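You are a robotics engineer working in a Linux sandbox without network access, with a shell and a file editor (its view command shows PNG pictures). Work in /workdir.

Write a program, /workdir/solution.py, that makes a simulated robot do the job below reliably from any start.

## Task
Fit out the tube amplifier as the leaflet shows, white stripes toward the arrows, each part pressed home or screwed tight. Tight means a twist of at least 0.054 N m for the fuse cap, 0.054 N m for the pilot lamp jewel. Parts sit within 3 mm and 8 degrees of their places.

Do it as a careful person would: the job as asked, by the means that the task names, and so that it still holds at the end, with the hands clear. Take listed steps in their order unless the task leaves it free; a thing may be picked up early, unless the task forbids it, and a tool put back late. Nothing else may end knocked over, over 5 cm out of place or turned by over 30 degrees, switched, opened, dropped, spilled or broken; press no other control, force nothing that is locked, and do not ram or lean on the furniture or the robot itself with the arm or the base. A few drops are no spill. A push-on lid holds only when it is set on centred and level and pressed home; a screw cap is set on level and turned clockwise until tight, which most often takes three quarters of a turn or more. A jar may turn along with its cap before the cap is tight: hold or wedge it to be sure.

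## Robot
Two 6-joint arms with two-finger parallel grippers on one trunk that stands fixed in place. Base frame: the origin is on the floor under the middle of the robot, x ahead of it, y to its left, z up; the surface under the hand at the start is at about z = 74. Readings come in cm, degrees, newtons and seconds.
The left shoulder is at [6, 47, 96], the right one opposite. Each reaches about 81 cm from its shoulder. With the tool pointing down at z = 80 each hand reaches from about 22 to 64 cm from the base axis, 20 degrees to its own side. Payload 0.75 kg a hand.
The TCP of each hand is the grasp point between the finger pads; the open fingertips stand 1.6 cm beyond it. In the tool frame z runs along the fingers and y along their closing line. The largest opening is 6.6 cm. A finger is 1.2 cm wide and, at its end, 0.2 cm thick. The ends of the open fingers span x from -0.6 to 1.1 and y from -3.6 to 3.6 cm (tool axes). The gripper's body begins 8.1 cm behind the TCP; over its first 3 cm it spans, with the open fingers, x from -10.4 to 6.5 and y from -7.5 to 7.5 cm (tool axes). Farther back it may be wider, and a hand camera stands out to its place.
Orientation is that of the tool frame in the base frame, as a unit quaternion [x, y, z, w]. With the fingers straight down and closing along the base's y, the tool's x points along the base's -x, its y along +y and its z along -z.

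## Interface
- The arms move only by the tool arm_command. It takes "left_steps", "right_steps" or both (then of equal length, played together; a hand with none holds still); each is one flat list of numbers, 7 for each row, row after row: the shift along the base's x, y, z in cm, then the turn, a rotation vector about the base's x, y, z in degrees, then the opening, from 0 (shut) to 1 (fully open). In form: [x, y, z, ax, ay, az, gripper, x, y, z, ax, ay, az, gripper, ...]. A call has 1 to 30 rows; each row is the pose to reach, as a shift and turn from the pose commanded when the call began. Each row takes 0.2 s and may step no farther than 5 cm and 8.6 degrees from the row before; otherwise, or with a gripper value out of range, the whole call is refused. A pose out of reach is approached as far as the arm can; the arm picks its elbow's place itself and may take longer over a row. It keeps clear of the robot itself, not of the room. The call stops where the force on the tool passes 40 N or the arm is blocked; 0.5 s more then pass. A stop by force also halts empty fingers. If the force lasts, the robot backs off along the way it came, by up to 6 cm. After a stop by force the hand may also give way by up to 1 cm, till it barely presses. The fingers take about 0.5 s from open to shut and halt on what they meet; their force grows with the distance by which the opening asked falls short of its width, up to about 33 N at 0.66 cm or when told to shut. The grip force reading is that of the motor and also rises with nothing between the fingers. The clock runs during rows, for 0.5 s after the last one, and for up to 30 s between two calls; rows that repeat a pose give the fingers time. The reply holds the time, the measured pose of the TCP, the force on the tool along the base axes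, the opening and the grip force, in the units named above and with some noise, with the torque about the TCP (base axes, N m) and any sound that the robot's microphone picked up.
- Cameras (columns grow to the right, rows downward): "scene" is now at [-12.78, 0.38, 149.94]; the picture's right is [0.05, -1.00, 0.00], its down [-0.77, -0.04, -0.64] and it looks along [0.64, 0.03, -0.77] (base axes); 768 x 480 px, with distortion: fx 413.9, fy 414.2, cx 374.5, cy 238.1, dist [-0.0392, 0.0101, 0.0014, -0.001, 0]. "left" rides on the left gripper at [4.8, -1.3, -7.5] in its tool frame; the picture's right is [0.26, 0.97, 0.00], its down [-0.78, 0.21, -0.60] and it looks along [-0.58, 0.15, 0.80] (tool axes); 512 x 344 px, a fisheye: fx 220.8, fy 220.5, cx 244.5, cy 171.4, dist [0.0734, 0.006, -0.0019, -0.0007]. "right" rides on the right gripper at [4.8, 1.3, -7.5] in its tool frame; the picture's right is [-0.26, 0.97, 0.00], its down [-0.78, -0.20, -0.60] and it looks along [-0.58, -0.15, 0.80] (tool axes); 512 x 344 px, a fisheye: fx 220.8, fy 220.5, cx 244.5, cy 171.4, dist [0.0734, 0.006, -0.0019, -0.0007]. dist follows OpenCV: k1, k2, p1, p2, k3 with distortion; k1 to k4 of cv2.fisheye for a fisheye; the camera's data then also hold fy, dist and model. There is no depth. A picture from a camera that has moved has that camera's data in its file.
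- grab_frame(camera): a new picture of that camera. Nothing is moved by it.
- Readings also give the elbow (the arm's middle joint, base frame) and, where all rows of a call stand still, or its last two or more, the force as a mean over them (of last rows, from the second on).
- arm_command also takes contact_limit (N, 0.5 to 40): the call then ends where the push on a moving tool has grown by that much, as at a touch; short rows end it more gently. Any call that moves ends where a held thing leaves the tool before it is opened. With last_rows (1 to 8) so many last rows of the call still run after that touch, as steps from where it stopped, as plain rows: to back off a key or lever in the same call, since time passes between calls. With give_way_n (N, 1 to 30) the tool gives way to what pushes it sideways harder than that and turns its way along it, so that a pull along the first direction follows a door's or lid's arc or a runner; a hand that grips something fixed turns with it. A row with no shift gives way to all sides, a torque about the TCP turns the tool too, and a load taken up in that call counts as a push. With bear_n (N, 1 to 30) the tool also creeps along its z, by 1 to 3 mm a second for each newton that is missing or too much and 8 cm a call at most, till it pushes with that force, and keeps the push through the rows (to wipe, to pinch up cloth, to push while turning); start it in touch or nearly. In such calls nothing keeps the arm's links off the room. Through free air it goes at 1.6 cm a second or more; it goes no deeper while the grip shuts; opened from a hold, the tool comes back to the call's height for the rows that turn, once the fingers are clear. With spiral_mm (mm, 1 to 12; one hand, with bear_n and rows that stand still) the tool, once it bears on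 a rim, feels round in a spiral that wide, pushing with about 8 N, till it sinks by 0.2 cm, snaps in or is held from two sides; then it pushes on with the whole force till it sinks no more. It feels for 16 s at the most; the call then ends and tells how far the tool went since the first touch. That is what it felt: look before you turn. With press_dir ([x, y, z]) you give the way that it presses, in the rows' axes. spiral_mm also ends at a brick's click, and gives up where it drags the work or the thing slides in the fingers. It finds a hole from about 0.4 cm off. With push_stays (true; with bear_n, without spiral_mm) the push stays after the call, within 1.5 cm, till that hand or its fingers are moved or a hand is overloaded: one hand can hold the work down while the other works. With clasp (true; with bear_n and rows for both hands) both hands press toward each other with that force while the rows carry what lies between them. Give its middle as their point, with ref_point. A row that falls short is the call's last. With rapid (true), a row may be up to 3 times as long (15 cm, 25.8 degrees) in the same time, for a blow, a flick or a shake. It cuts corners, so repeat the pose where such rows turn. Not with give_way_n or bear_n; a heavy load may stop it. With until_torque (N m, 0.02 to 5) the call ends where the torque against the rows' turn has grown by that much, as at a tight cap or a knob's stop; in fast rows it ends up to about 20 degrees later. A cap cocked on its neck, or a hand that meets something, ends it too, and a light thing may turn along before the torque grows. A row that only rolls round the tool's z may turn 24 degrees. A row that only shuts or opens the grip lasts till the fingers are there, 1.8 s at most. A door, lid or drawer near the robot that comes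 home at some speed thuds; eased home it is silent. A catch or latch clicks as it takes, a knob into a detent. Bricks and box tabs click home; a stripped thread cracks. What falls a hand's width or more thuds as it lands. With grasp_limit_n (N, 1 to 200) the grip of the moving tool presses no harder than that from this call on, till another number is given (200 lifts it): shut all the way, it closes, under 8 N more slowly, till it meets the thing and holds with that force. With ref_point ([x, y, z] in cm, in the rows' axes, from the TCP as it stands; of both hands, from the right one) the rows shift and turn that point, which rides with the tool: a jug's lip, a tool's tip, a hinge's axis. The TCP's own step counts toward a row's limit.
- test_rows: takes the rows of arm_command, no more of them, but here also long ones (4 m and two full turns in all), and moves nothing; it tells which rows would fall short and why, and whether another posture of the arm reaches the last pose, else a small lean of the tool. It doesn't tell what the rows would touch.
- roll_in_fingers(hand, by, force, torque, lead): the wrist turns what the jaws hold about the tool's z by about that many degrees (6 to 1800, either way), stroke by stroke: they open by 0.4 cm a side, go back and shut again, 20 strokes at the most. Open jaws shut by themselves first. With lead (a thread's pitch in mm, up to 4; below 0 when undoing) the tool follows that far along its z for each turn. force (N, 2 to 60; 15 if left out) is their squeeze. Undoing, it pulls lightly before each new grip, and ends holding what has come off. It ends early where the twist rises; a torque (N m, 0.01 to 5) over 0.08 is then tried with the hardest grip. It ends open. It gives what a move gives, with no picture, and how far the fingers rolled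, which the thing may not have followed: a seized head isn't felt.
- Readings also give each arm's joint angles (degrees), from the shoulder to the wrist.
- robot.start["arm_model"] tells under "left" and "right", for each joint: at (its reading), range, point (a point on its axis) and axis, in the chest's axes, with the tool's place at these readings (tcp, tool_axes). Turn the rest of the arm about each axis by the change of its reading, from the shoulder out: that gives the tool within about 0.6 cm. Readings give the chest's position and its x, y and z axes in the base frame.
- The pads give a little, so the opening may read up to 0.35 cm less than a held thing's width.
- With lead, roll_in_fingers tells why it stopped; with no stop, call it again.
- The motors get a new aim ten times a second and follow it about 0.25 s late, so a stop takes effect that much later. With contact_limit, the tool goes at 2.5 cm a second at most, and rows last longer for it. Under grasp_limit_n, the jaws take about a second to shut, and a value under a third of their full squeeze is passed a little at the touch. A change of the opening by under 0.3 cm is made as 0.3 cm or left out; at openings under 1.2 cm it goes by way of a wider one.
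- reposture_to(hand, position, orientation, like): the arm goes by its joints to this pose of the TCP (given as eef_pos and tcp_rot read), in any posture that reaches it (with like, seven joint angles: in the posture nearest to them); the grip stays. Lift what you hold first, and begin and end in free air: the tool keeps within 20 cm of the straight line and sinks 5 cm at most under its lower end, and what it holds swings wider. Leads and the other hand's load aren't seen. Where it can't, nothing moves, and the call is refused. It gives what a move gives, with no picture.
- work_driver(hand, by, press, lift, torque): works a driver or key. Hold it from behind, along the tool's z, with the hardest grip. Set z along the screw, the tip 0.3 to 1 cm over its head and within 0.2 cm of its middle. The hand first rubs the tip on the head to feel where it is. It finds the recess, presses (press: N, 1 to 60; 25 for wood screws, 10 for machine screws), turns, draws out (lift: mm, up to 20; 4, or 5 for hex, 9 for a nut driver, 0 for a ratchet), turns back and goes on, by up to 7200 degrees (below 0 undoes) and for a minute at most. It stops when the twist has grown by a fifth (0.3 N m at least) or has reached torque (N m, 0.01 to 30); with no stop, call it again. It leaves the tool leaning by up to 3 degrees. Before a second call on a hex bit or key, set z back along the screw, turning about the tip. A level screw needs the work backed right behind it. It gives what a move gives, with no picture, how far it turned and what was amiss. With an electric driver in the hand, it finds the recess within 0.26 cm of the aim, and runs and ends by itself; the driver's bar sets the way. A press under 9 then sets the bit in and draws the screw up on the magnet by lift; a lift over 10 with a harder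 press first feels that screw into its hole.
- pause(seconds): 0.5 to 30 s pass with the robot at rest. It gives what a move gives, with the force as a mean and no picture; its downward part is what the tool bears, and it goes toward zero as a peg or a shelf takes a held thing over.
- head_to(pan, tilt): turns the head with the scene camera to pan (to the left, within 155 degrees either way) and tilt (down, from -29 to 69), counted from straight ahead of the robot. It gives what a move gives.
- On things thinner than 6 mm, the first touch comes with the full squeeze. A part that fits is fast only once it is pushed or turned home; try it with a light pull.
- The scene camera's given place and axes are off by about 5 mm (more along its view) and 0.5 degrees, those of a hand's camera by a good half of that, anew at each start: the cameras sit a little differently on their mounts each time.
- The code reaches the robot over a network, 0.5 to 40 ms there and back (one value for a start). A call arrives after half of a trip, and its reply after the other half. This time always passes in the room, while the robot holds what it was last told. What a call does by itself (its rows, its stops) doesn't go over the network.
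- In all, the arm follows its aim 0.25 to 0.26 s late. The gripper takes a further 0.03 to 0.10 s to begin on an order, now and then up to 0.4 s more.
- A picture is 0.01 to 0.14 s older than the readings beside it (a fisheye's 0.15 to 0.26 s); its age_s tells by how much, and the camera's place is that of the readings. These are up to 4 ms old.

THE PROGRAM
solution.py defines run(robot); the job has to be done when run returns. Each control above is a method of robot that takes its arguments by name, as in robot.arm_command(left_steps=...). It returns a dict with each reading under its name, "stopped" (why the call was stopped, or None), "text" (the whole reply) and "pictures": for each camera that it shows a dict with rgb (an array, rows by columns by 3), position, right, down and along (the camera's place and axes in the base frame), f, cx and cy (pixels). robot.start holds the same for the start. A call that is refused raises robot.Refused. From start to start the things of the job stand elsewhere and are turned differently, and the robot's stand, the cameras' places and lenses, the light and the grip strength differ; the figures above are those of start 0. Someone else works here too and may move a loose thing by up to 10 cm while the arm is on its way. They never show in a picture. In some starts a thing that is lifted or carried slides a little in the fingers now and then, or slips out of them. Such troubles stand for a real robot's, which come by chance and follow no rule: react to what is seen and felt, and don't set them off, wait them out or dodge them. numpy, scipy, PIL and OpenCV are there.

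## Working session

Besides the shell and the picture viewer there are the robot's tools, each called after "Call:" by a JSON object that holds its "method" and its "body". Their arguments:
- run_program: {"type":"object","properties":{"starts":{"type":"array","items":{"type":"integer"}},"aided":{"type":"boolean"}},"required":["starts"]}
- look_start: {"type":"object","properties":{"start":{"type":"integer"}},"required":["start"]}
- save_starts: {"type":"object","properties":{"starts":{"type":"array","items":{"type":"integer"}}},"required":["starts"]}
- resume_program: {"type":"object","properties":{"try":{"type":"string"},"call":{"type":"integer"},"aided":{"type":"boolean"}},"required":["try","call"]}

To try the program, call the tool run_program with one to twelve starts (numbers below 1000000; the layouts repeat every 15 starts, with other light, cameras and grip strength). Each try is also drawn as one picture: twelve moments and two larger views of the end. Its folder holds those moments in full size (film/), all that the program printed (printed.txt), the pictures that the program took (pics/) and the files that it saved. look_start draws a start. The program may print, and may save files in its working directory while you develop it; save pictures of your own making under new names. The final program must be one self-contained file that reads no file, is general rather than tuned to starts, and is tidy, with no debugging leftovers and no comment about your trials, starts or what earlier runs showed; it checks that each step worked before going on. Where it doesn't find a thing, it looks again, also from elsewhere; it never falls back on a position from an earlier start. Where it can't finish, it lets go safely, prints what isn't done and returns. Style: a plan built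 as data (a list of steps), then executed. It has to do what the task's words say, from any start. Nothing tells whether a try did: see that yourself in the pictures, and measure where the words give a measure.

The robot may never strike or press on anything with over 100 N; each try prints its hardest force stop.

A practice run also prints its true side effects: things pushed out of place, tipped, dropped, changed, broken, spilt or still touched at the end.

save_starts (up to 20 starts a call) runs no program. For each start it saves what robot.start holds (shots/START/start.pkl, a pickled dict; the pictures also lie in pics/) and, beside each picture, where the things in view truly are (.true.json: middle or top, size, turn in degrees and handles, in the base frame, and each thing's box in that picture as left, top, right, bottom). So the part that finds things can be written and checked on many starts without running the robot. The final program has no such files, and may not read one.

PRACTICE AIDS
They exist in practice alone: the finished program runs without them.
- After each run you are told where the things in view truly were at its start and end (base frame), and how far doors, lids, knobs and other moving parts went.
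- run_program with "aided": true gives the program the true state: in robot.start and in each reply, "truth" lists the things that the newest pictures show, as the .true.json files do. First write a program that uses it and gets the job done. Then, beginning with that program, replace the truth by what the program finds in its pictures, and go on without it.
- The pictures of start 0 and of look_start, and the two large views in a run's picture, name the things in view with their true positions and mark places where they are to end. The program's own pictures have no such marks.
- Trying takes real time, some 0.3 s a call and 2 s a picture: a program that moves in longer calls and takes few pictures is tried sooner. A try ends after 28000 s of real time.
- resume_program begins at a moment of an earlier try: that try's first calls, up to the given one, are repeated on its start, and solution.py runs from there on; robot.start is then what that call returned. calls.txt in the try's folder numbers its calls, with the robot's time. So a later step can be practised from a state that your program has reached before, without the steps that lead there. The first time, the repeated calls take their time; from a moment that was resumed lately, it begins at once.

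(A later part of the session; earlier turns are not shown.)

```bash
cd /workdir && ls && wc -l src/* && python3 dev/sum.py 027
```

```text
build.sh
dev
pics
runs
shots
solution.py
src
start0
v
  161 src/10_base.py
  150 src/20_chassis.py
  333 src/25_parts.py
  279 src/30_arm.py
   80 src/40_room.py
  142 src/50_bench.py
  157 src/60_planning.py
  423 src/70_fitter.py
   51 src/80_plan.py
 1776 total
027_start60 cap@212 h1; fus@291 h6; fusC@489 s37; jew@821 s9; kno@957 !All parts are fitted. !real time 1729, cpu 51, calls 998;
027_start61 cap@229 h1; pre@335 h1; fusC@467 s26; jew@751 s9; kno@886 !All parts are fitted. !real time 1562, cpu 52, calls 918;
027_start62 pow@136 yaw5; rec@161 yaw4; fus@275 h1 tilt90; fusC@415 h1 s46; jew@808 s9; kno@876 h1; kno@947 !All parts are fitted. !real time 1691, cpu 51, calls 979;
027_start63 pow@132 h1; pow@204 !fit: the power tube is not where it was; pow@209 !fit: the power tube is not where it was; pow@216 !fit: the power tube is not where it was; pow@223 !fit: the power tube is not where it was; pow@230 !fit: the power tube is not where it was; fusC@475 h3 s17; jew@732 s9; kno@865 !Not done: the power tube at -14.5, 1.0 cm from the middle of the chassis. !real time 1531, cpu 69, calls 898;
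027_start64 pow@42 h1; fus@285 h1; fusC@429 s18; jew@675 s9; kno@782 !fit: the knob is not where it was; kno@821 !All parts are fitted. !real time 1408, cpu 55, calls 852;
027_start65 pow@97 h2; fusC@450 s17; jew@676 s9; kno@788 !fit: the knob is not where it was; kno@825 !All parts are fitted. !real time 1448, cpu 56, calls 854;
027_start69 cap@216 h7 !fit: the capacitor does not find its seatB; cap@346 h4; fusC@591 s26; jew@899 s9; kno@1035 !fit: the knob is not where it was; kno@1041 h1 !All parts are fitted. !real time 1808, cpu 57, calls 1084;
027_start70 pow@42 h3; pow@154 h1; cap@266 h6; pre@444 h1; fusC@558 s23; jew@819 s10; kno@938 h1; kno@980 !All parts are fitted. !real time 1586, cpu 49, calls 1012;
```

```bash
cd /workdir && cat src/70_fitter.py src/80_plan.py
```

```text
# ---------------------------------------------------------------- doing the job

PARKED = (22.0, 51.0, 105.0)
HEAD_VIEWS = [(0, 48), (18, 52), (-18, 52), (0, 38)]  # pan and tilt in degrees
CALIBRATION_VIEWS = [  # the left tool's place in the chassis frame, its heading and lean in degrees
    ((-10, -6, 15), -20, 10), ((-8, -7, 12), -55, 5), ((-4, -9, 11), -45, 35), ((-13, -6, 12), 10, 30),
    ((-16, -4, 12), -30, -10), ((-15, -6, 11), -75, 20), ((-8, -9, 9), -10, 10), ((-12, -8, 15), -35, 40)]
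SEARCH_VIEWS = [((28, 34, 99), 0), ((30, 12, 99), 0), ((46, 36, 101), 0), ((48, 30, 101), -50)]  # place, heading
STRIPE_HEADINGS = rad(np.arange(-150, 151, 15))
SURE_STRIPE = 9.0  # log-odds
HOPS = [(0, 0), (0, 0), (0, 0), (1, 0), (-1, 0), (0, 1), (0, -1)]  # where a part is aimed, try after try
PRESS_FORCE = 35.0
SCREW_SQUEEZE = 12.0  # newtons: the fingers then slip at over twice the twist that counts as tight
SCREW_TURNS = (3.0, 5.0)  # the least and the most that the hand turns


@dataclass
class Load:
    """A part in a hand: its pose in the tool frame as first known and as last seen, and where it came from."""
    part: Part
    grip: Grip
    taken: np.ndarray
    held: np.ndarray
    origin: np.ndarray

    @property
    def foot(self):
        return self.held[:3, 3]


def checked(moved, arm):
    if not moved:
        raise Trouble(f"the {arm.side} arm was stopped: {arm.reply['stopped']}")


def upright(frame):
    return pose(frame[:3, 3], rot_z(yaw_of(frame)))


class Fitter:
    """The robot at the bench."""

    def __init__(self, robot):
        self.robot, self.bench = robot, Bench()
        self.arms = [Arm(robot, side) for side in SHOULDERS]
        self.loads = {}
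        self.attempts = []  # the moves made so far for the seat in hand

    # ------------------------------------------------------------ getting about

    def travel(self, arm, goal, opening=None):
        """Bring the tool, with what it holds, to a pose from above."""
        load = self.loads.get(arm)
        points = hand_points(max(arm.opening, opening or 0))
        if load:
            points = np.vstack([points, apply(load.held, hull_points(load.part.kind))])
        up, across, down = find_way(arm, self.bench.room(load and load.part), goal, points)
        checked(arm.follow(up[1:] + across + down, 2, opening), arm)

    def lift(self, arm, height):
        checked(arm.line_to(raised(arm.tool, height), pace=0.7), arm)

    def park(self, arm):
        goal = tool_pose(np.multiply(PARKED, [1, arm.sign, 1]), 0)
        if norm(arm.tool[:3, 3] - goal[:3, 3]) > 5:
            self.travel(arm, goal)
        if arm.was_stopped:
            arm.swing_to(arm.joints)

    def clear_for(self, arm):
        for other in self.arms:
            if other is not arm or arm.was_stopped:
                self.park(other)

    # ------------------------------------------------------------ looking round

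    def scene(self, pan, tilt):
        self.robot.head_to(pan=pan, tilt=tilt)
        return Picture(self.robot.grab_frame(camera="scene")["pictures"]["scene"])

    def set_up(self):
        """Find the chassis, and calibrate both arms on it."""
        bench, views = self.bench, []
        for arm in self.arms:
            arm.swing_to(arm.joints_for(tool_pose(np.multiply(PARKED, [1, arm.sign, 1]), 0)))
        for view in HEAD_VIEWS:
            if bench.chassis is None:
                bench.chassis = find_chassis(self.scene(*view))
        if bench.chassis is None:
            raise Trouble("the chassis is not to be seen")
        for arm in self.arms:
            home, count = arm.tool, 0
            arm.line_to(tool_pose([42, 24 * arm.sign, 99], 0, rad(15)))
            for place, heading, lean in CALIBRATION_VIEWS:
                tool = tool_pose(apply(bench.chassis, np.multiply(place, [arm.sign, 1, 1])),
                                 arm.sign * rad(heading), rad(lean))
                while arm.joints_for(tool) is None:
                    tool[:2, 3] += 0.02 * (SHOULDERS[arm.side] - tool[:3, 3])[:2]
                checked(arm.line_to(tool), arm)
                picture = arm.look()
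                fix = fix_on_chassis(picture, inverse(bench.chassis) @ picture.pose, 1.0, rad(3), 2.0 if count else 3.5)
                if fix is not None:
                    views.append((arm, picture.joints, fix))
                    bench.chassis, count = calibrate(views, bench.chassis), count + 1
            arm.line_to(raised(arm.tool, 4), home)
            if count < 5:
                raise Trouble(f"the {arm.side} hand's camera can't make out the chassis")

    def survey(self):
        """Look for the parts that are not fitted yet: with the head, and if need be with the hands."""
        bench = self.bench
        for arm in self.arms:
            self.park(arm)
        bench.parts = [part for part in bench.parts if part.fitted or part.kind not in LOOSE_PARTS]
        for view in HEAD_VIEWS:
            picture = self.scene(*view)
            fix = fix_on_chassis(picture, inverse(bench.chassis) @ picture.pose, 0.5, rad(0.6), 2.0, bench.parts)
            if fix is not None:
                picture.pose = bench.chassis @ fix.camera
            if bench.search(picture):
                return
        for arm, (place, heading) in itertools.product(self.arms, SEARCH_VIEWS):
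            self.clear_for(arm)
            self.travel(arm, tool_pose(np.multiply(place, [1, arm.sign, 1]), arm.sign * rad(heading), rad(-10)))
            if bench.search(arm.look()):
                return

    def stripe_view(self, arm, part, heading):
        """A tool pose from which the camera sees a part's stripe band closely along a heading; None if none."""
        room, (radius, low, high) = self.bench.room(), part.kind.stripe
        ahead = rot_z(heading)[:, 0]
        band = part.place + (low + high) / 2 * UP - radius * ahead
        for distance, slope, askew in itertools.product((12, 14, 16, 18, 21), rad([42, 52, 32, 62]), rad([12, 26])):
            tool = tool_pose([0, 0, 0], heading, rad(54) - slope + askew)
            eye = band + distance * (np.sin(slope) * UP - np.cos(slope) * ahead)
            tool[:3, 3] = eye - tool[:3, :3] @ arm.camera_in_tool()[:3, 3]
            sight = np.linspace(band - 0.3 * ahead, eye, 20)
            if room.gaps(sight[2:]).min() > 0.2 and awkwardness(arm, room, raised(tool, -1), FULL_OPENING, 6) < 8:
                return tool
        return None

    def inspect(self, arm, part):
        """Look at a part from ever new sides till its stripe is found; its neighbours' are noted on the way."""
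        views = {heading: self.stripe_view(arm, part, heading) for heading in STRIPE_HEADINGS
                 if part.certainty < SURE_STRIPE and heading not in part.viewed}
        views = {heading: tool for heading, tool in views.items() if tool is not None}
        while views and part.certainty < SURE_STRIPE:
            part.viewed.append(max(views, key=part.worth_of_view))
            self.travel(arm, views.pop(part.viewed[-1]), FULL_OPENING)
            picture = arm.look()
            for other in self.bench.waiting(part.kind):
                if self.bench.locate(other, [picture], 0.4):
                    other.frame = other.frame @ other.sight_stripe(other.frame, picture, self.bench.others(other))

    # ------------------------------------------------------------ taking and holding a part

    def take(self, arm, part, grip):
        """Grip a standing part."""
        bench = self.bench
        self.travel(arm, raised(grip.tool(part.place), grip.clear), grip.opening)
        pictures = [arm.look()]
        if not bench.locate(part, pictures, 0.5):
            bench.decoys.append((part.kind, part.place))
            raise Trouble(f"the {part.kind.name} is not where it was")
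        tool = grip.tool(part.place)
        arm.settle(raised(tool, grip.clear - 0.5), grip.pad, across=0.25, height=0.6, tries=3)
        checked(arm.line_to(raised(tool, 1.0), pace=0.8), arm)
        pictures.append(arm.look())
        if not bench.locate(part, pictures[1:], 0.15) or not bench.locate(part, pictures, 0.1):
            raise Trouble(f"the {part.kind.name} is not between the fingers")
        tool = grip.tool(part.place)
        arm.settle(raised(tool, 0.8), grip.pad, across=0.15, height=0.45, tries=3)
        arm.lower(tool, grip.pad, 0.0, 0.45)
        arm.settle(tool, grip.pad, across=0.12, height=0.2, tries=3)
        held = self.close_on(arm, part.frame, grip)
        self.loads[arm] = Load(part, grip, held, held, upright(arm.tool @ held))

    @staticmethod
    def close_on(arm, frame, grip):
        """Shut the fingers on a part that has this pose; tells its pose in the tool frame, as they centre it."""
        arm.shut()
        if not -0.5 < arm.opening - grip.width < 0.3:
            raise Trouble(f"the fingers did not close on the {grip.kind.name}")
        held = inverse(arm.tool) @ frame
        held[1, 3] = 0.0
        held[:3, :3] = rot_vec(np.cross(held[:3, 2], held[:3, 2] * [1, 0, 1])) @ held[:3, :3]
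        return held

    def view_load(self, arm, foot_z=None):
        """See how the part lies in the hand; foot_z is the height at which it stands, if it does.

        Tells where the picture shows the chassis.
        """
        load, picture = self.loads[arm], arm.look()
        kind, tool, others = load.part.kind, picture.tool, self.bench.others(load.part)
        guess, across = tool @ load.taken, tool[:3, 1]
        axis = guess[:3, 2]
        ahead, pivot = np.cross(across, axis), -load.grip.height * axis
        rise = 1.0
        if foot_z is not None:
            ray = apply(guess, [0, 0, kind.height / 2]) - picture.pose[:3, 3]
            shift = (foot_z - guess[2, 3]) * ray / min(ray[2], -0.5 * norm(ray))
            guess, rise = nudged(guess, np.r_[shift, 0, 0, 0]), 0.2

        def fit(slide, tilt):
            shifts = [0.1 * across, slide * ahead, rise * slide * axis]
            tilts = [rad(tilt) * across, rad(0.7) * ahead]
            return fit_part(kind, guess, [picture], [np.r_[shift, 0, 0, 0] for shift in shifts]
                            + [np.r_[np.cross(turn, pivot), turn] for turn in tilts], others)

        (frame, score, _), (slid, slid_score, _) = fit(0.08, 0.8), fit(0.45, 6)
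        if slid_score > score + 0.08:
            frame, score, load.taken = slid, slid_score, inverse(tool) @ slid
        if score < 0.22:
            raise Trouble(f"the {kind.name} is not to be seen in the hand")
        load.held = inverse(tool) @ frame
        if kind.stripe and foot_z is None:
            turn = load.part.sight_stripe(frame, picture, others)
            load.taken, load.held, load.origin = load.taken @ turn, load.held @ turn, load.origin @ turn
        return self.bench.chassis_in(picture)

    def let_go(self, arm):
        """Open the fingers and rise clear of the part, which stays as it stands."""
        load = self.loads.pop(arm)
        load.part.frame = upright(arm.tool @ load.held)
        arm.open_to(load.grip.opening)
        self.lift(arm, load.grip.clear)

    def enter(self, arm, hole, depth):
        """Lower the held part into a hole of this depth; on meeting the rim, aim anew. Tells the part's pose there.

        hole gives that pose from where a picture shows the chassis.
        """
        load, chassis = self.loads[arm], self.bench.chassis
        name = load.part.kind.name

        def aim():
            tool = hole(chassis) @ inverse(load.held)
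            if arm.joints_for(tool) is None or self.bench.room(load.part).clearance(tool, load.grip.width) < -0.3:
                raise Trouble(f"the {name} can't be set in with this grip")
            return tool

        for _ in range(3):
            self.travel(arm, raised(aim(), depth + 2.5))
            chassis = self.view_load(arm)
            if norm(difference(aim(), arm.tool)[3:]) < rad(12):
                break
        for count, hop in enumerate(HOPS):
            checked(arm.line_to(raised(aim(), depth + 1.2), pace=0.5), arm)
            if count == 0:
                arm.settle(raised(aim(), depth + 1.0), load.foot, across=0.2, tries=2)
                chassis = self.view_load(arm)
            tool = pose(0.13 * rot_z(load.grip.heading) @ [*hop, 0]) @ aim()
            arm.settle(raised(tool, depth + 0.7), load.foot)
            height = arm.lower(tool, load.foot, depth - 0.1, max(0.35, depth / 10))
            if height < 0.52 * depth:
                return hole(chassis)
            arm.relax()
            chassis = self.view_load(arm, hole(chassis)[2, 3] + height)
            self.lift(arm, depth + 0.8 - height)
        raise Trouble(f"the {name} does not find its seat")

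    def put_back(self, arm):
        """Stand the held part where it came from."""
        load = self.loads[arm]
        depth = RACK_Z - load.part.kind.stand
        if load.part.kind in LOOSE_PARTS:
            self.travel(arm, raised(load.origin, 2) @ inverse(load.held))
            arm.lower(raised(load.origin, -0.2) @ inverse(load.held), load.foot, 0.0)
        elif norm(apply(arm.tool, load.foot) - load.origin[:3, 3]) < 0.5 * depth:
            arm.lower(load.origin @ inverse(load.held), load.foot, depth)
        else:
            self.enter(arm, lambda _: load.origin, depth)
        arm.relax()
        self.let_go(arm)
        load.part.frame[2, 3] = load.part.kind.stand

    def turn_in_place(self, arm, angle):
        """Turn the held part where it stands, and let go of it."""
        load = self.loads[arm]
        axis, start = pose(load.origin[:3, 3]), arm.tool
        turns = [axis @ pose(turn=rot_z(turn)) @ inverse(axis) for turn in np.linspace(0, angle, 30)]
        checked(arm.line_to(*[turn @ start for turn in turns], pace=1.4, push=2), arm)
        load.origin = turns[-1] @ load.origin
        self.put_back(arm)
        load.part.doubt_stripe()

    # ------------------------------------------------------------ fastening a part

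    def press_home(self, arm, seat):
        """Press the held part till it snaps in. If it doesn't, let it right itself and grip it afresh."""
        load = self.loads[arm]
        kind, grip = load.part.kind, load.grip
        for attempt in range(3):
            if attempt:
                height = apply(arm.tool, load.foot)[2] - seat[2, 3]
                if height > 0.4:
                    break
                frame = raised(upright(seat), 0.1)
                arm.open_to(grip.opening)
                arm.line_to(frame @ inverse(load.taken), pace=0.5)
                arm.settle(frame @ inverse(load.taken), grip.pad, across=0.1, height=0.3)
                load.held = self.close_on(arm, frame, grip)
            arm.press(load.foot, PRESS_FORCE)
            if arm.heard_snap:
                return
        load.part.doubt_stripe()
        raise Trouble(f"the {kind.name} does not snap in")

    def screw_down(self, arm, seat):
        """Turn the held part clockwise, stroke by stroke, till the twist has risen and the fingers slip on it."""
        load = self.loads[arm]
        grip, foot, room = load.grip, seat[:3, 3] - 0.5 * load.part.kind.short * UP, self.bench.room(load.part)
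        first, last = (stroke_end(arm, room, grip, foot, way) for way in (1, -1))
        start, turned, twists = 0.0, 0.0, []
        while turned < 2 * np.pi * SCREW_TURNS[1] and len(twists) < 90:
            arm.shut(SCREW_SQUEEZE)
            before = arm.tool
            if abs(arm.opening - grip.width) < 0.3:
                arm.line_to(*[grip.tool(foot, turn) for turn in np.arange(start, last - 0.01, -rad(6))], push=3)
            twists.append(arm.twist)
            stroke = wrap(yaw_of(before) - yaw_of(arm.tool))
            turned += stroke
            arm.relax()
            if turned > 2 * np.pi * SCREW_TURNS[0] and np.mean(twists[-4:]) > np.mean(twists[:4]) + 0.04:
                return
            arm.open_to(grip.opening)
            arm.line_to(*[grip.tool(foot, turn) for turn in np.arange(first, start - stroke - 0.05, -rad(6))[::-1]])
            arm.settle(grip.tool(foot, first), grip.pad, across=0.1, height=0.12, tries=4)
            start = first

    def check(self, arm, part):
        """See that a part sits in its seat."""
        picture = arm.look()
        seat = self.bench.chassis_in(picture) @ inverse(self.bench.chassis) @ part.frame
        freedom = np.diag([0.04, 0.04, 0.2, rad(1), rad(1), 0])[:5]
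        frame, score, _ = fit_part(part.kind, seat, [picture], freedom, self.bench.others(part))
        return frame, seat, score

    # ------------------------------------------------------------ one part from start to end

    def choose(self, kind, seat):
        """The arm and the move by which a part of this kind gets to its seat most easily."""
        bench, best = self.bench, (None, Move(np.inf, None, None, 0))
        parts = bench.waiting(kind)
        if not parts:
            raise Trouble(f"no {kind.name} is to be seen")
        for arm in sorted(self.arms, key=lambda arm: norm(SHOULDERS[arm.side] - parts[0].place)):
            if best[1].cost < np.inf:
                break
            self.clear_for(arm)
            for part in parts if kind.stripe else []:
                self.inspect(arm, part)
            at_seat = grip_costs(arm, bench.room(), kind, raised(seat, kind.short)[:3, 3])
            if kind.fastening == "screw":
                at_seat = with_strokes(at_seat)
            for part in parts:
                at_part = grip_costs(arm, bench.room(part), kind, part.place) + self.misgivings(part)
                best = min(best, (arm, plan_move(part, at_part, at_seat, seat)), key=lambda entry: entry[1].cost)
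        if best[0] is None:
            raise Trouble(f"no {kind.name} can be brought to its place")
        return best

    def misgivings(self, part):
        """Costs by lean and heading for a part with a doubtful stripe, and for grips like those that failed."""
        costs = 0.5 * max(0, SURE_STRIPE - part.certainty) if part.kind.stripe else 0.0
        for place, grip in self.attempts:
            if norm(place - part.place) < 2:
                unlike = ((LEANS[:, None] - grip.lean) / rad(12)) ** 2 + (wrap(HEADINGS - grip.heading) / rad(20)) ** 2
                costs = costs + 1 + 3 * np.exp(-unlike)
        return costs

    def fetch(self, kind, seat):
        """Take a part for a seat, turning it first if need be. Tells the arm, and the yaw that it gets there."""
        for _ in range(4):
            arm, move = self.choose(kind, seat)
            self.attempts.append((move.part.place, move.grip))
            self.take(arm, move.part, move.grip)
            if not move.in_place:
                self.lift(arm, 3.0)
                return arm, yaw_of(seat) if kind.stripe else yaw_of(move.part.frame) + move.turn
            self.turn_in_place(arm, move.turn)
            self.attempts.pop()
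        raise Trouble(f"the {kind.name} can't be turned to suit")

    def fit(self, kind, spot):
        """Fit a part of a kind at a spot of the chassis."""
        chassis = self.bench.chassis
        arm, yaw = self.fetch(kind, chassis @ pose([*spot[:2], kind.home]))
        load, seat = self.loads[arm], pose([*spot[:2], kind.home], rot_z(yaw - yaw_of(chassis)))
        arm.sounds.clear()
        try:
            seen = self.enter(arm, lambda chassis: chassis @ raised(seat, kind.short), kind.rim - kind.home - kind.short)
        except Trouble:
            load.part.doubt_stripe()
            raise
        if kind.fastening == "snap":
            self.press_home(arm, seen)
        elif kind.fastening == "screw":
            load.grip.heading = yaw_of(arm.tool) + np.pi
            self.screw_down(arm, seen)
        self.let_go(arm)
        load.part.frame, load.part.fitted = chassis @ seat, True
        self.check(arm, load.part)
        self.attempts.clear()

    def free_hands(self):
        """Put back what the hands hold, and open them."""
        for arm in self.arms:
            if arm.grip == 0:
                arm.relax()
            if arm in self.loads and arm.opening > 0.5 * self.loads[arm].grip.width:
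                self.lift(arm, 2)
                self.put_back(arm)
            elif arm.grip == 0:
                self.loads.pop(arm, None)
                arm.open_to(arm.opening + 1.2)

    def recover(self):
        self.free_hands()
        self.survey()


# ---------------------------------------------------------------- the plan
# The leaflet's steps in their order; within a step, the far seats come first.

PLAN = [
    [(POWER, OCTALS[3]), (POWER, OCTALS[2]), (POWER, OCTALS[1]), (POWER, OCTALS[0])],
    [(RECTIFIER, OCTALS[4]), (CAPACITOR, OCTALS[5]), (CAPACITOR, OCTALS[6])],
    [(FUSE, FUSE_HOLDER), (PREAMP, NOVALS[2]), (PREAMP, NOVALS[1]), (PREAMP, NOVALS[0])],
    [(FUSE_CAP, FUSE_HOLDER), (SHIELD, NOVALS[2]), (SHIELD, NOVALS[1]), (SHIELD, NOVALS[0])],
    [(JEWEL, LAMP), (KNOB, SHAFTS[0]), (KNOB, SHAFTS[1]), (KNOB, SHAFTS[2])],
]
TRIES = 5


def attempt(robot, action, *arguments):
    """Carry out an action; False, with the reason printed, if it doesn't work out."""
    try:
        action(*arguments)
    except (Trouble, robot.Refused) as trouble:
        print(f"{action.__name__}: {trouble}")
        return False
    return True


def execute(fitter, plan):
    """Work through the plan, up to the first step that can't be finished; tells the fittings that are left."""
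    robot, left = fitter.robot, [fitting for step in plan for fitting in step]
    for step in plan:
        for fitting in step:
            for _ in range(TRIES):
                if attempt(robot, fitter.fit, *fitting):
                    left.remove(fitting)
                    break
                if not any(attempt(robot, fitter.recover) for _ in range(2)):
                    return left
        if any(fitting in left for fitting in step):
            break
    return left


def run(robot):
    fitter = Fitter(robot)
    ready = attempt(robot, fitter.set_up) and attempt(robot, fitter.survey)
    left = execute(fitter, PLAN) if ready else [fitting for step in PLAN for fitting in step]
    if ready:
        attempt(robot, fitter.free_hands)
        for arm in fitter.arms:
            attempt(robot, fitter.park, arm)
    for kind, spot in left:
        print(f"Not done: the {kind.name} at {spot[0]:.1f}, {spot[1]:.1f} cm from the middle of the chassis.")
    if not left:
        print("All parts are fitted.")
```

```bash
cd /workdir && cat src/10_base.py src/30_arm.py
```

```text
"""Fit out the tube amplifier as its leaflet shows.

Lengths are in cm, angles in radians unless a name says otherwise. Poses are 4 x 4 matrices.
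"""
import itertools
import re
from dataclasses import dataclass, field

import cv2
import numpy as np
from scipy.ndimage import gaussian_filter, maximum_filter1d
from scipy.optimize import least_squares
from scipy.spatial.transform import Rotation

rad = np.radians
norm = np.linalg.norm
UP = np.array([0.0, 0.0, 1.0])


class Trouble(Exception):
    """A step did not work out."""


# ---------------------------------------------------------------- geometry

def rot_z(angle):
    c, s = np.cos(angle), np.sin(angle)
    return np.array([[c, -s, 0.0], [s, c, 0.0], [0.0, 0.0, 1.0]])


def rot_y(angle):
    c, s = np.cos(angle), np.sin(angle)
    return np.array([[c, 0.0, s], [0.0, 1.0, 0.0], [-s, 0.0, c]])


def rot_vec(vector):
    return cv2.Rodrigues(np.array(vector, float))[0]


def vec_of(matrix):
    return Rotation.from_matrix(matrix).as_rotvec()


def pose(place=(0, 0, 0), turn=None):
    result = np.eye(4)
    result[:3, 3] = place
    if turn is not None:
        result[:3, :3] = turn
    return result


def inverse(frame):
    return pose(-frame[:3, :3].T @ frame[:3, 3], frame[:3, :3].T)


def apply(frame, points):
    return np.asarray(points, float) @ frame[:3, :3].T + frame[:3, 3]


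def nudged(frame, step):
    """The frame shifted by step[:3] and turned about its own origin by step[3:]."""
    return pose(frame[:3, 3] + step[:3], rot_vec(step[3:]) @ frame[:3, :3])


def difference(frame, origin):
    """The step that nudges origin into frame."""
    return np.r_[frame[:3, 3] - origin[:3, 3], vec_of(frame[:3, :3] @ origin[:3, :3].T)]


def raised(frame, height):
    return pose(frame[:3, 3] + height * UP, frame[:3, :3])


def wrap(angle):
    return (angle + np.pi) % (2 * np.pi) - np.pi


def yaw_of(frame):
    return np.arctan2(frame[1, 0], frame[0, 0])


def tool_pose(place, heading, lean=0.0):
    """Fingers down, their tips swung out by lean toward heading; they close across the heading."""
    return pose(place, rot_z(heading) @ rot_y(np.pi - lean))


# ---------------------------------------------------------------- pictures

class Picture:
    """A camera's picture, with the best known pose of that camera (x right, y down, z along)."""

    def __init__(self, data):
        self.rgb = np.asarray(data["rgb"], np.float32)
        self.gray = self.rgb.mean(axis=2)
        self.focal = np.array([data["f"], data.get("fy", data["f"])])
        self.centre = np.array([data["cx"], data["cy"]])
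        self.dist = np.array(data.get("dist", np.zeros(5)), float)
        self.fisheye = data.get("model") == "fisheye"
        axes = np.array([data["right"], data["down"], data["along"]], float).T
        self.pose = pose(data["position"], Rotation.from_matrix(axes).as_matrix())
        self.hands = []

    def project(self, points, camera=None):
        camera = self.pose if camera is None else camera
        local = (np.asarray(points, float) - camera[:3, 3]) @ camera[:3, :3]
        k = self.dist
        if self.fisheye:
            radius = np.maximum(np.hypot(local[..., 0], local[..., 1]), 1e-9)
            angle = np.arctan2(radius, local[..., 2])
            a2 = np.minimum(angle * angle, 2.5)
            bent = angle * (1 + a2 * (k[0] + a2 * (k[1] + a2 * (k[2] + a2 * k[3]))))
            return local[..., :2] * (bent / radius)[..., None] * self.focal + self.centre
        depth = np.maximum(local[..., 2], 1e-3)
        x, y = local[..., 0] / depth, local[..., 1] / depth
        r2 = np.minimum(x * x + y * y, 4.0)
        radial = 1 + r2 * (k[0] + r2 * (k[1] + r2 * k[4]))
        bent = np.stack([x * radial + 2 * k[2] * x * y + k[3] * (r2 + 2 * x * x),
                         y * radial + 2 * k[3] * x * y + k[2] * (r2 + 2 * y * y)], -1)
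        return bent * self.focal + self.centre

    def inside(self, pixels, margin=2):
        height, width = self.gray.shape
        u, v = pixels[..., 0], pixels[..., 1]
        within = (u > margin) & (u < width - 1 - margin) & (v > margin) & (v < height - 1 - margin)
        if self.fisheye:
            within &= np.hypot(u - width / 2, v - height / 2) < 0.485 * width
        return within

    def ray(self, pixel):
        """The direction in which a pixel looks."""
        if self.fisheye:
            bent = (np.asarray(pixel) - self.centre) / self.focal
            angles = np.linspace(0, 1.5, 300)
            angle = np.interp(norm(bent), angles * np.polyval([*self.dist[3::-1], 1], angles ** 2), angles)
            return self.pose[:3, :3] @ np.r_[np.sin(angle) * bent / norm(bent), np.cos(angle)]
        flat = cv2.undistortPoints((np.array([[pixel]], float) - self.centre) / self.focal, np.eye(3), self.dist)
        return self.pose[:3, :3] @ np.r_[flat.ravel(), 1] / norm(np.r_[flat.ravel(), 1])

    def point_at(self, pixel, height):
        """The point at this height that a pixel shows."""
        ray = self.ray(pixel)
        return self.pose[:3, 3] + ray * (height - self.pose[2, 3]) / ray[2]

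    def read(self, pixels, image=None):
        """The image's values at an array of pixel positions."""
        image = self.gray if image is None else image
        grid = pixels.reshape(-1, pixels.shape[-2], 2).astype(np.float32)
        values = cv2.remap(image, grid, None, cv2.INTER_CUBIC, borderMode=cv2.BORDER_REPLICATE)
        return np.maximum(values, 0).reshape(pixels.shape[:-1] + image.shape[2:])


def summit(scores):
    """Where a score map peaks, as (column, row) from its middle, and how high; None at its border."""
    row, col = np.unravel_index(np.argmax(scores), scores.shape)
    if not (0 < row < scores.shape[0] - 1 and 0 < col < scores.shape[1] - 1):
        return None, 0.0
    fine = [(a - c) / (2 * (a - 2 * b + c) - 1e-9)
            for a, b, c in (scores[row, col - 1:col + 2], scores[row - 1:row + 2, col])]
    return np.array([col, row]) + fine - (np.array(scores.shape[::-1]) - 1) / 2, scores[row, col]


# ---------------------------------------------------------------- the arms

SHOULDERS = {"left": np.array([6.0, 47.0, 96.0]), "right": np.array([6.0, -47.0, 96.0])}
UPPER_ARM, FOREARM, HAND = np.array([6.0, 0.0, 30.0]), 30.0, 20.0
FULL_OPENING = 6.6
JOINT_LOW = rad([-170, -100, 22, -170, -100, -170])
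JOINT_HIGH = rad([170, 68, 170, 170, 120, 170])
JITTER_ONWARD = rad([0.04, 0.08, 0.15, 0.14, 0.14, 0.2])
JITTER_BACK = rad([0.06, 0.25, 0.27, 0.18, 0.18, 0.25])
STIFFNESS = np.array([180.0, 265.0, 330.0, 50.0, 95.0, 20.0])
ERROR_SPREAD = np.r_[rad([1.5, 1, 1, 3, 3, 4]), [0.15] * 3, rad([0.3, 0.3]), [0.45] * 3, rad([0.3] * 3)]
VIEW_NOISE = np.r_[[0.04] * 3, rad([0.08, 0.12, 0.08])]


def forward(joints):
    """The tool's pose from the shoulder, for waist, shoulder, elbow, roll, pitch and tool roll."""
    upper = rot_z(joints[0]) @ rot_y(joints[1])
    fore = upper @ rot_y(joints[2])
    turn = fore @ rot_z(joints[3]) @ rot_y(joints[4]) @ rot_z(joints[5])
    return pose(upper @ UPPER_ARM + FOREARM * fore[:, 2] + HAND * turn[:, 2], turn)


def backward(tool):
    """The joints for a tool pose from the shoulder, elbow up and wrist bent down; None out of reach."""
    wrist = tool[:3, 3] - HAND * tool[:3, 2]
    span, upper = norm(wrist), norm(UPPER_ARM)
    if not 8 < span < upper + FOREARM:
        return None
    crook = np.arctan2(UPPER_ARM[0], UPPER_ARM[2])
    bend = np.arccos((span ** 2 - upper ** 2 - FOREARM ** 2) / (2 * upper * FOREARM))
    waist = np.arctan2(wrist[1], wrist[0])
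    shoulder = (np.arccos(wrist[2] / span) - crook
                - np.arctan2(FOREARM * np.sin(bend), upper + FOREARM * np.cos(bend)))
    rest = (rot_z(waist) @ rot_y(shoulder + bend + crook)).T @ tool[:3, :3]
    return np.array([waist, shoulder, bend + crook, np.arctan2(rest[1, 2], rest[0, 2]),
                     np.arccos(np.clip(rest[2, 2], -1, 1)), np.arctan2(rest[2, 1], -rest[2, 0])])


def lead(joints, way):
    """How far the aims have to lead joints that move this way (+1, -1, or 0 to rest): sag and friction."""
    upper = rot_y(joints[1])
    fore = upper @ rot_y(joints[2])
    on_elbow = 0.65 * fore[0, 2] + 0.25 * (fore @ rot_z(joints[3]) @ rot_y(joints[4]))[0, 2]
    on_shoulder = on_elbow + (upper @ UPPER_ARM)[0] / FOREARM
    sag = np.array([0, 0.03 + 1.07 * on_shoulder, 0.73 * on_elbow - 0.13, 0, 0.07, 0])
    friction = np.array([0.13, 0.38 + 0.59 * on_shoulder, 0.25 + 0.25 * on_elbow, 0.13, 0.19, 0.15])
    return rad(way * friction - sag)


class Arm:
    """One arm. Its poses are true ones: the readings corrected by what the calibration found.

    errors holds the joints' offsets, the shoulder's shift and tilt, and the camera's shift and turn.
    aim holds the joints that are commanded (only roughly after a stop), way the direction in which each went last.
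    """

    def __init__(self, robot, side):
        self.robot, self.side = robot, side
        self.sign = 1 if side == "left" else -1
        self.errors = np.zeros(len(ERROR_SPREAD))
        self.sounds, self.was_stopped = [], False
        self.take(robot.start)
        self.aim, self.way, self.grip = self.joints.copy(), np.zeros(6), FULL_OPENING
        self.mount = inverse(self.read_pose) @ Picture(robot.start["pictures"][side]).pose

    def take(self, reply):
        """Keep this arm's readings from a reply."""
        self.reply = reply
        self.read_pose = pose(reply[self.side + "_eef_pos"],
                              Rotation.from_quat(reply[self.side + "_tcp_rot"]).as_matrix())
        self.joints = backward(pose(-SHOULDERS[self.side]) @ self.read_pose)
        if self.joints is None:
            self.joints = rad(np.delete(reply[self.side + "_joint angles"], 2))
            self.joints[[0, 3, 5]] *= -self.sign
        self.opening = reply[self.side + "_opening"]
        self.twist = -self.read_pose[:3, 2] @ reply[self.side + "_moment"]
        self.sounds += re.findall(r"heard: (.*)", reply["text"])

    def shoulder(self, errors):
        return pose(SHOULDERS[self.side] + errors[6:9], rot_vec([*errors[9:11], 0]))

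    def tool_at(self, joints, errors=None):
        errors = self.errors if errors is None else errors
        return self.shoulder(errors) @ forward(joints + errors[:6])

    def camera_in_tool(self, errors=None):
        return nudged(self.mount, (self.errors if errors is None else errors)[11:])

    @property
    def tool(self):
        return self.tool_at(self.joints)

    def joints_for(self, tool):
        """The joint readings at which the tool has this pose; None where it can't."""
        joints = backward(inverse(self.shoulder(self.errors)) @ tool)
        if joints is None:
            return None
        joints -= self.errors[:6]
        return joints if np.all((joints > JOINT_LOW) & (joints < JOINT_HIGH)) else None

    def effect(self, point):
        """How a point that rides with the tool shifts and turns with each joint."""
        here = self.tool @ pose(point)
        return np.array([difference(self.tool_at(self.joints + 1e-4 * axis) @ pose(point), here) / 1e-4
                         for axis in np.eye(6)]).T

    def strain(self, point):
        """How far the aims have to lead the joints for a point of the tool to bear down with one newton."""
        return -0.01 * self.effect(point)[2] / STIFFNESS

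    def look(self):
        """A new picture of the hand's camera, posed by the arm's model."""
        picture = Picture(self.robot.grab_frame(camera=self.side)["pictures"][self.side])
        picture.joints, picture.tool, picture.opening = self.joints, self.tool, self.opening
        picture.pose = picture.tool @ self.camera_in_tool()
        picture.hands = [(picture.tool, picture.opening)]
        return picture

    def swing_to(self, joints):
        """Go by the joints through free air. This also pins down which pose is commanded."""
        self.aim, self.way, self.was_stopped = joints + lead(joints, 0), np.zeros(6), False
        tool, like = forward(self.aim), np.degrees(self.aim)
        like[[0, 3, 5]] *= -self.sign
        self.take(self.robot.reposture_to(
            hand=self.side, position=(tool[:3, 3] + SHOULDERS[self.side]).tolist(),
            orientation=Rotation.from_matrix(tool[:3, :3]).as_quat().tolist(), like=np.insert(like, 2, 0).tolist()))

    def send(self, aims, rest=0, grip=None, pace=4.5, **options):
        """Drive through a list of joint aims, then rest for so many rows; False if that is cut short."""
        if grip is not None:
            self.grip = grip
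        rows = []
        for start, aim in zip([self.aim, *aims], aims):
            for count in itertools.count(1):
                between = np.linspace(start, aim, count + 1)
                steps = np.array([difference(forward(b), forward(a)) for a, b in zip(between, between[1:])])
                if norm(steps[:, :3], axis=1).max() < pace and norm(steps[:, 3:], axis=1).max() < rad(8):
                    break
            rows += list(between[1:])
        rows += rows[-1:] * rest
        for first in range(0, len(rows), 30):
            origin, numbers = forward(self.aim), []
            for self.aim in rows[first:first + 30]:
                step = difference(forward(self.aim), origin)
                numbers += [*step[:3], *np.degrees(step[3:]), np.clip(self.grip / FULL_OPENING, 0, 1)]
            self.take(self.robot.arm_command(**{self.side + "_steps": [float(v) for v in numbers]}, **options))
            if self.reply["stopped"]:
                self.aim, self.way, self.was_stopped = self.joints + lead(self.joints, 0), np.zeros(6), True
                return False
        return True

    def open_to(self, opening):
        self.send([self.aim], 3, opening)

    def shut(self, squeeze=200):
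        self.send([self.aim], 3, 0, grasp_limit_n=squeeze)

    def relax(self):
        """Command the pose that the arm is in, so that it neither pushes nor creeps."""
        self.way = np.zeros(6)
        return self.send([self.joints + lead(self.joints, 0)], 1, pace=1.5)

    def line_to(self, *tools, pace=3.0, rest=2, push=0.0):
        """Move the tool in straight lines through these poses, by about pace cm a row, as far as it can reach."""
        path, last = [], self.tool
        for tool in tools:
            step = difference(tool, last)
            count = int(max(norm(step[:3]) / pace, norm(step[3:]) / rad(min(6.5, 6 * pace)))) + 1
            path += [self.joints_for(nudged(last, step * (i + 1) / count)) for i in range(count)]
            last = tool
        return self.follow([joints for joints in path if joints is not None], rest, gently=pace < 1.5, push=push)

    def follow(self, path, rest=2, grip=None, gently=False, push=0.0):
        """Drive the joints along a path, bearing down with push newtons; gently, their slack is taken up first."""
        aims, strain = [], push * self.strain([0, 0, 0])
        for before, joints in zip([self.joints, *path], path):
            self.way = np.clip((joints - before) / rad(0.03), -1, 1)
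            if gently and not aims:
                aims += [before + lead(before, 0.8 * self.way) + strain] * 2
            aims.append(joints + lead(joints, self.way) + strain)
        return self.send(aims, rest, grip)

    def step_toward(self, tool, point, across, height):
        """One step that puts a point of the tool in place while as few joints as can be have to break loose."""
        weights = 1 / np.r_[across, across, height, rad([1.2] * 3)]
        wanted = difference(tool @ pose(point), self.tool @ pose(point)) * weights
        effect = self.effect(point) * weights[:, None]
        best = (np.inf, None)
        for chosen in itertools.product((False, True), repeat=6):
            chosen, change = np.array(chosen), np.zeros(6)
            if chosen.any():
                part = effect[:, chosen]
                change[chosen] = np.linalg.solve(part.T @ part + np.eye(chosen.sum()) / rad(3) ** 2, part.T @ wanted)
                jitter = norm(effect, axis=0) * np.where(change * self.way > 0, JITTER_ONWARD, JITTER_BACK)
                cost = np.sum((effect @ change - wanted) ** 2) + 0.7 * np.sum(jitter[chosen] ** 2)
                best = min(best, (cost, change), key=lambda entry: entry[0])
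        change = best[1]
        onward, way = change * self.way >= 0, np.where(change == 0, self.way, np.sign(change))
        onward &= (change == 0) | (abs(self.way) == 1)
        self.way = way
        return self.send([np.where(onward, self.aim, self.joints + lead(self.joints, way)) + change], 2)

    def settle(self, tool, point, across=0.07, height=0.35, tries=6):
        """Creep up on a tool pose till a point that rides with the tool is within the tolerances."""
        for attempt in range(tries):
            off = apply(self.tool, point) - apply(tool, point)
            if (norm(off[:2]) < across * (1 + 0.15 * attempt) and abs(off[2]) < height
                    and norm(difference(self.tool, tool)[3:]) < rad(1.8)):
                break
            self.step_toward(tool, point, across, height)

    def height_over(self, tool, point):
        return apply(self.tool, point)[2] - apply(tool, point)[2]

    def lower(self, tool, point, free, step=0.35):
        """Lower a point along the plumb line to its place, or till it is stopped; tells how high it is left.

        It is steered closely only while it is more than free over its place; below, what it meets may guide it.
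        """
        stalls = 0
        height = self.height_over(tool, point)
        while height > 0.1 and stalls < 2:
            drop = min(step, height)
            aside = apply(self.tool, point) - apply(raised(tool, height), point)
            aside *= min(1.0, 0.2 / (norm(aside) + 1e-9)) if height < free else 0.0
            if not self.step_toward(pose(aside) @ raised(tool, height - drop), point, 0.06, 0.1):
                stalls = 2
            before, height = height, self.height_over(tool, point)
            stalls = stalls + 1 if before - height < 0.3 * drop else 0
        return height

    @property
    def heard_snap(self):
        return any(word in sound for sound in self.sounds for word in ("snap", "click"))

    def press(self, point, force, step=5.0):
        """Push a point of the tool straight down, ever harder up to force (N) or till something snaps in."""
        upright = self.tool
        weights = 1 / np.r_[[0.05] * 3, rad([0.5] * 3)]
        effect = self.effect(point)
        follow = np.linalg.solve((effect.T * weights ** 2) @ effect + np.eye(6) / rad(4) ** 2, effect.T * weights ** 2)
        strain = self.strain(point)
        trim = lead(self.joints, np.sign(np.round(-follow[:, 2], 3)))
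        for newtons in np.arange(step, force + 0.1, step):
            if self.heard_snap:
                break
            sunk = raised(upright, self.height_over(upright, point))
            change = follow @ difference(sunk @ pose(point), self.tool @ pose(point))
            trim += 0.6 * change * [1, 0, 0, 1, 1, 0]
            if not self.send([self.joints + change + trim + newtons * strain], 2, pace=0.6):
                break
        self.relax()


def calibrate(views, chassis):
    """Fit the arms' errors and the chassis pose to views of the chassis: (arm, joints, fix) each."""
    arms = list(dict.fromkeys(view[0] for view in views))
    size = len(ERROR_SPREAD)
    weights = [np.linalg.cholesky(np.linalg.inv(np.linalg.inv(fix.information) + np.diag(VIEW_NOISE ** 2))).T
               for _, _, fix in views]

    def unpack(values):
        errors = {arm: values[3 + i * size:3 + (i + 1) * size] * ERROR_SPREAD for i, arm in enumerate(arms)}
        return errors, nudged(chassis, [values[0], values[1], 0, 0, 0, rad(1.5) * values[2]])

    def misfit(values):
        errors, frame = unpack(values)
        mounts = {arm: arm.camera_in_tool(errors[arm]) for arm in arms}
        return np.concatenate([values] + [
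            weight @ difference(inverse(frame) @ arm.tool_at(joints, errors[arm]) @ mounts[arm], fix.camera)
            for weight, (arm, joints, fix) in zip(weights, views)])

    start = np.concatenate([np.zeros(3)] + [arm.errors / ERROR_SPREAD for arm in arms])
    errors, frame = unpack(least_squares(misfit, start, loss="soft_l1", f_scale=2.5, ftol=1e-4).x)
    for arm in arms:
        arm.errors = errors[arm]
    return frame
```

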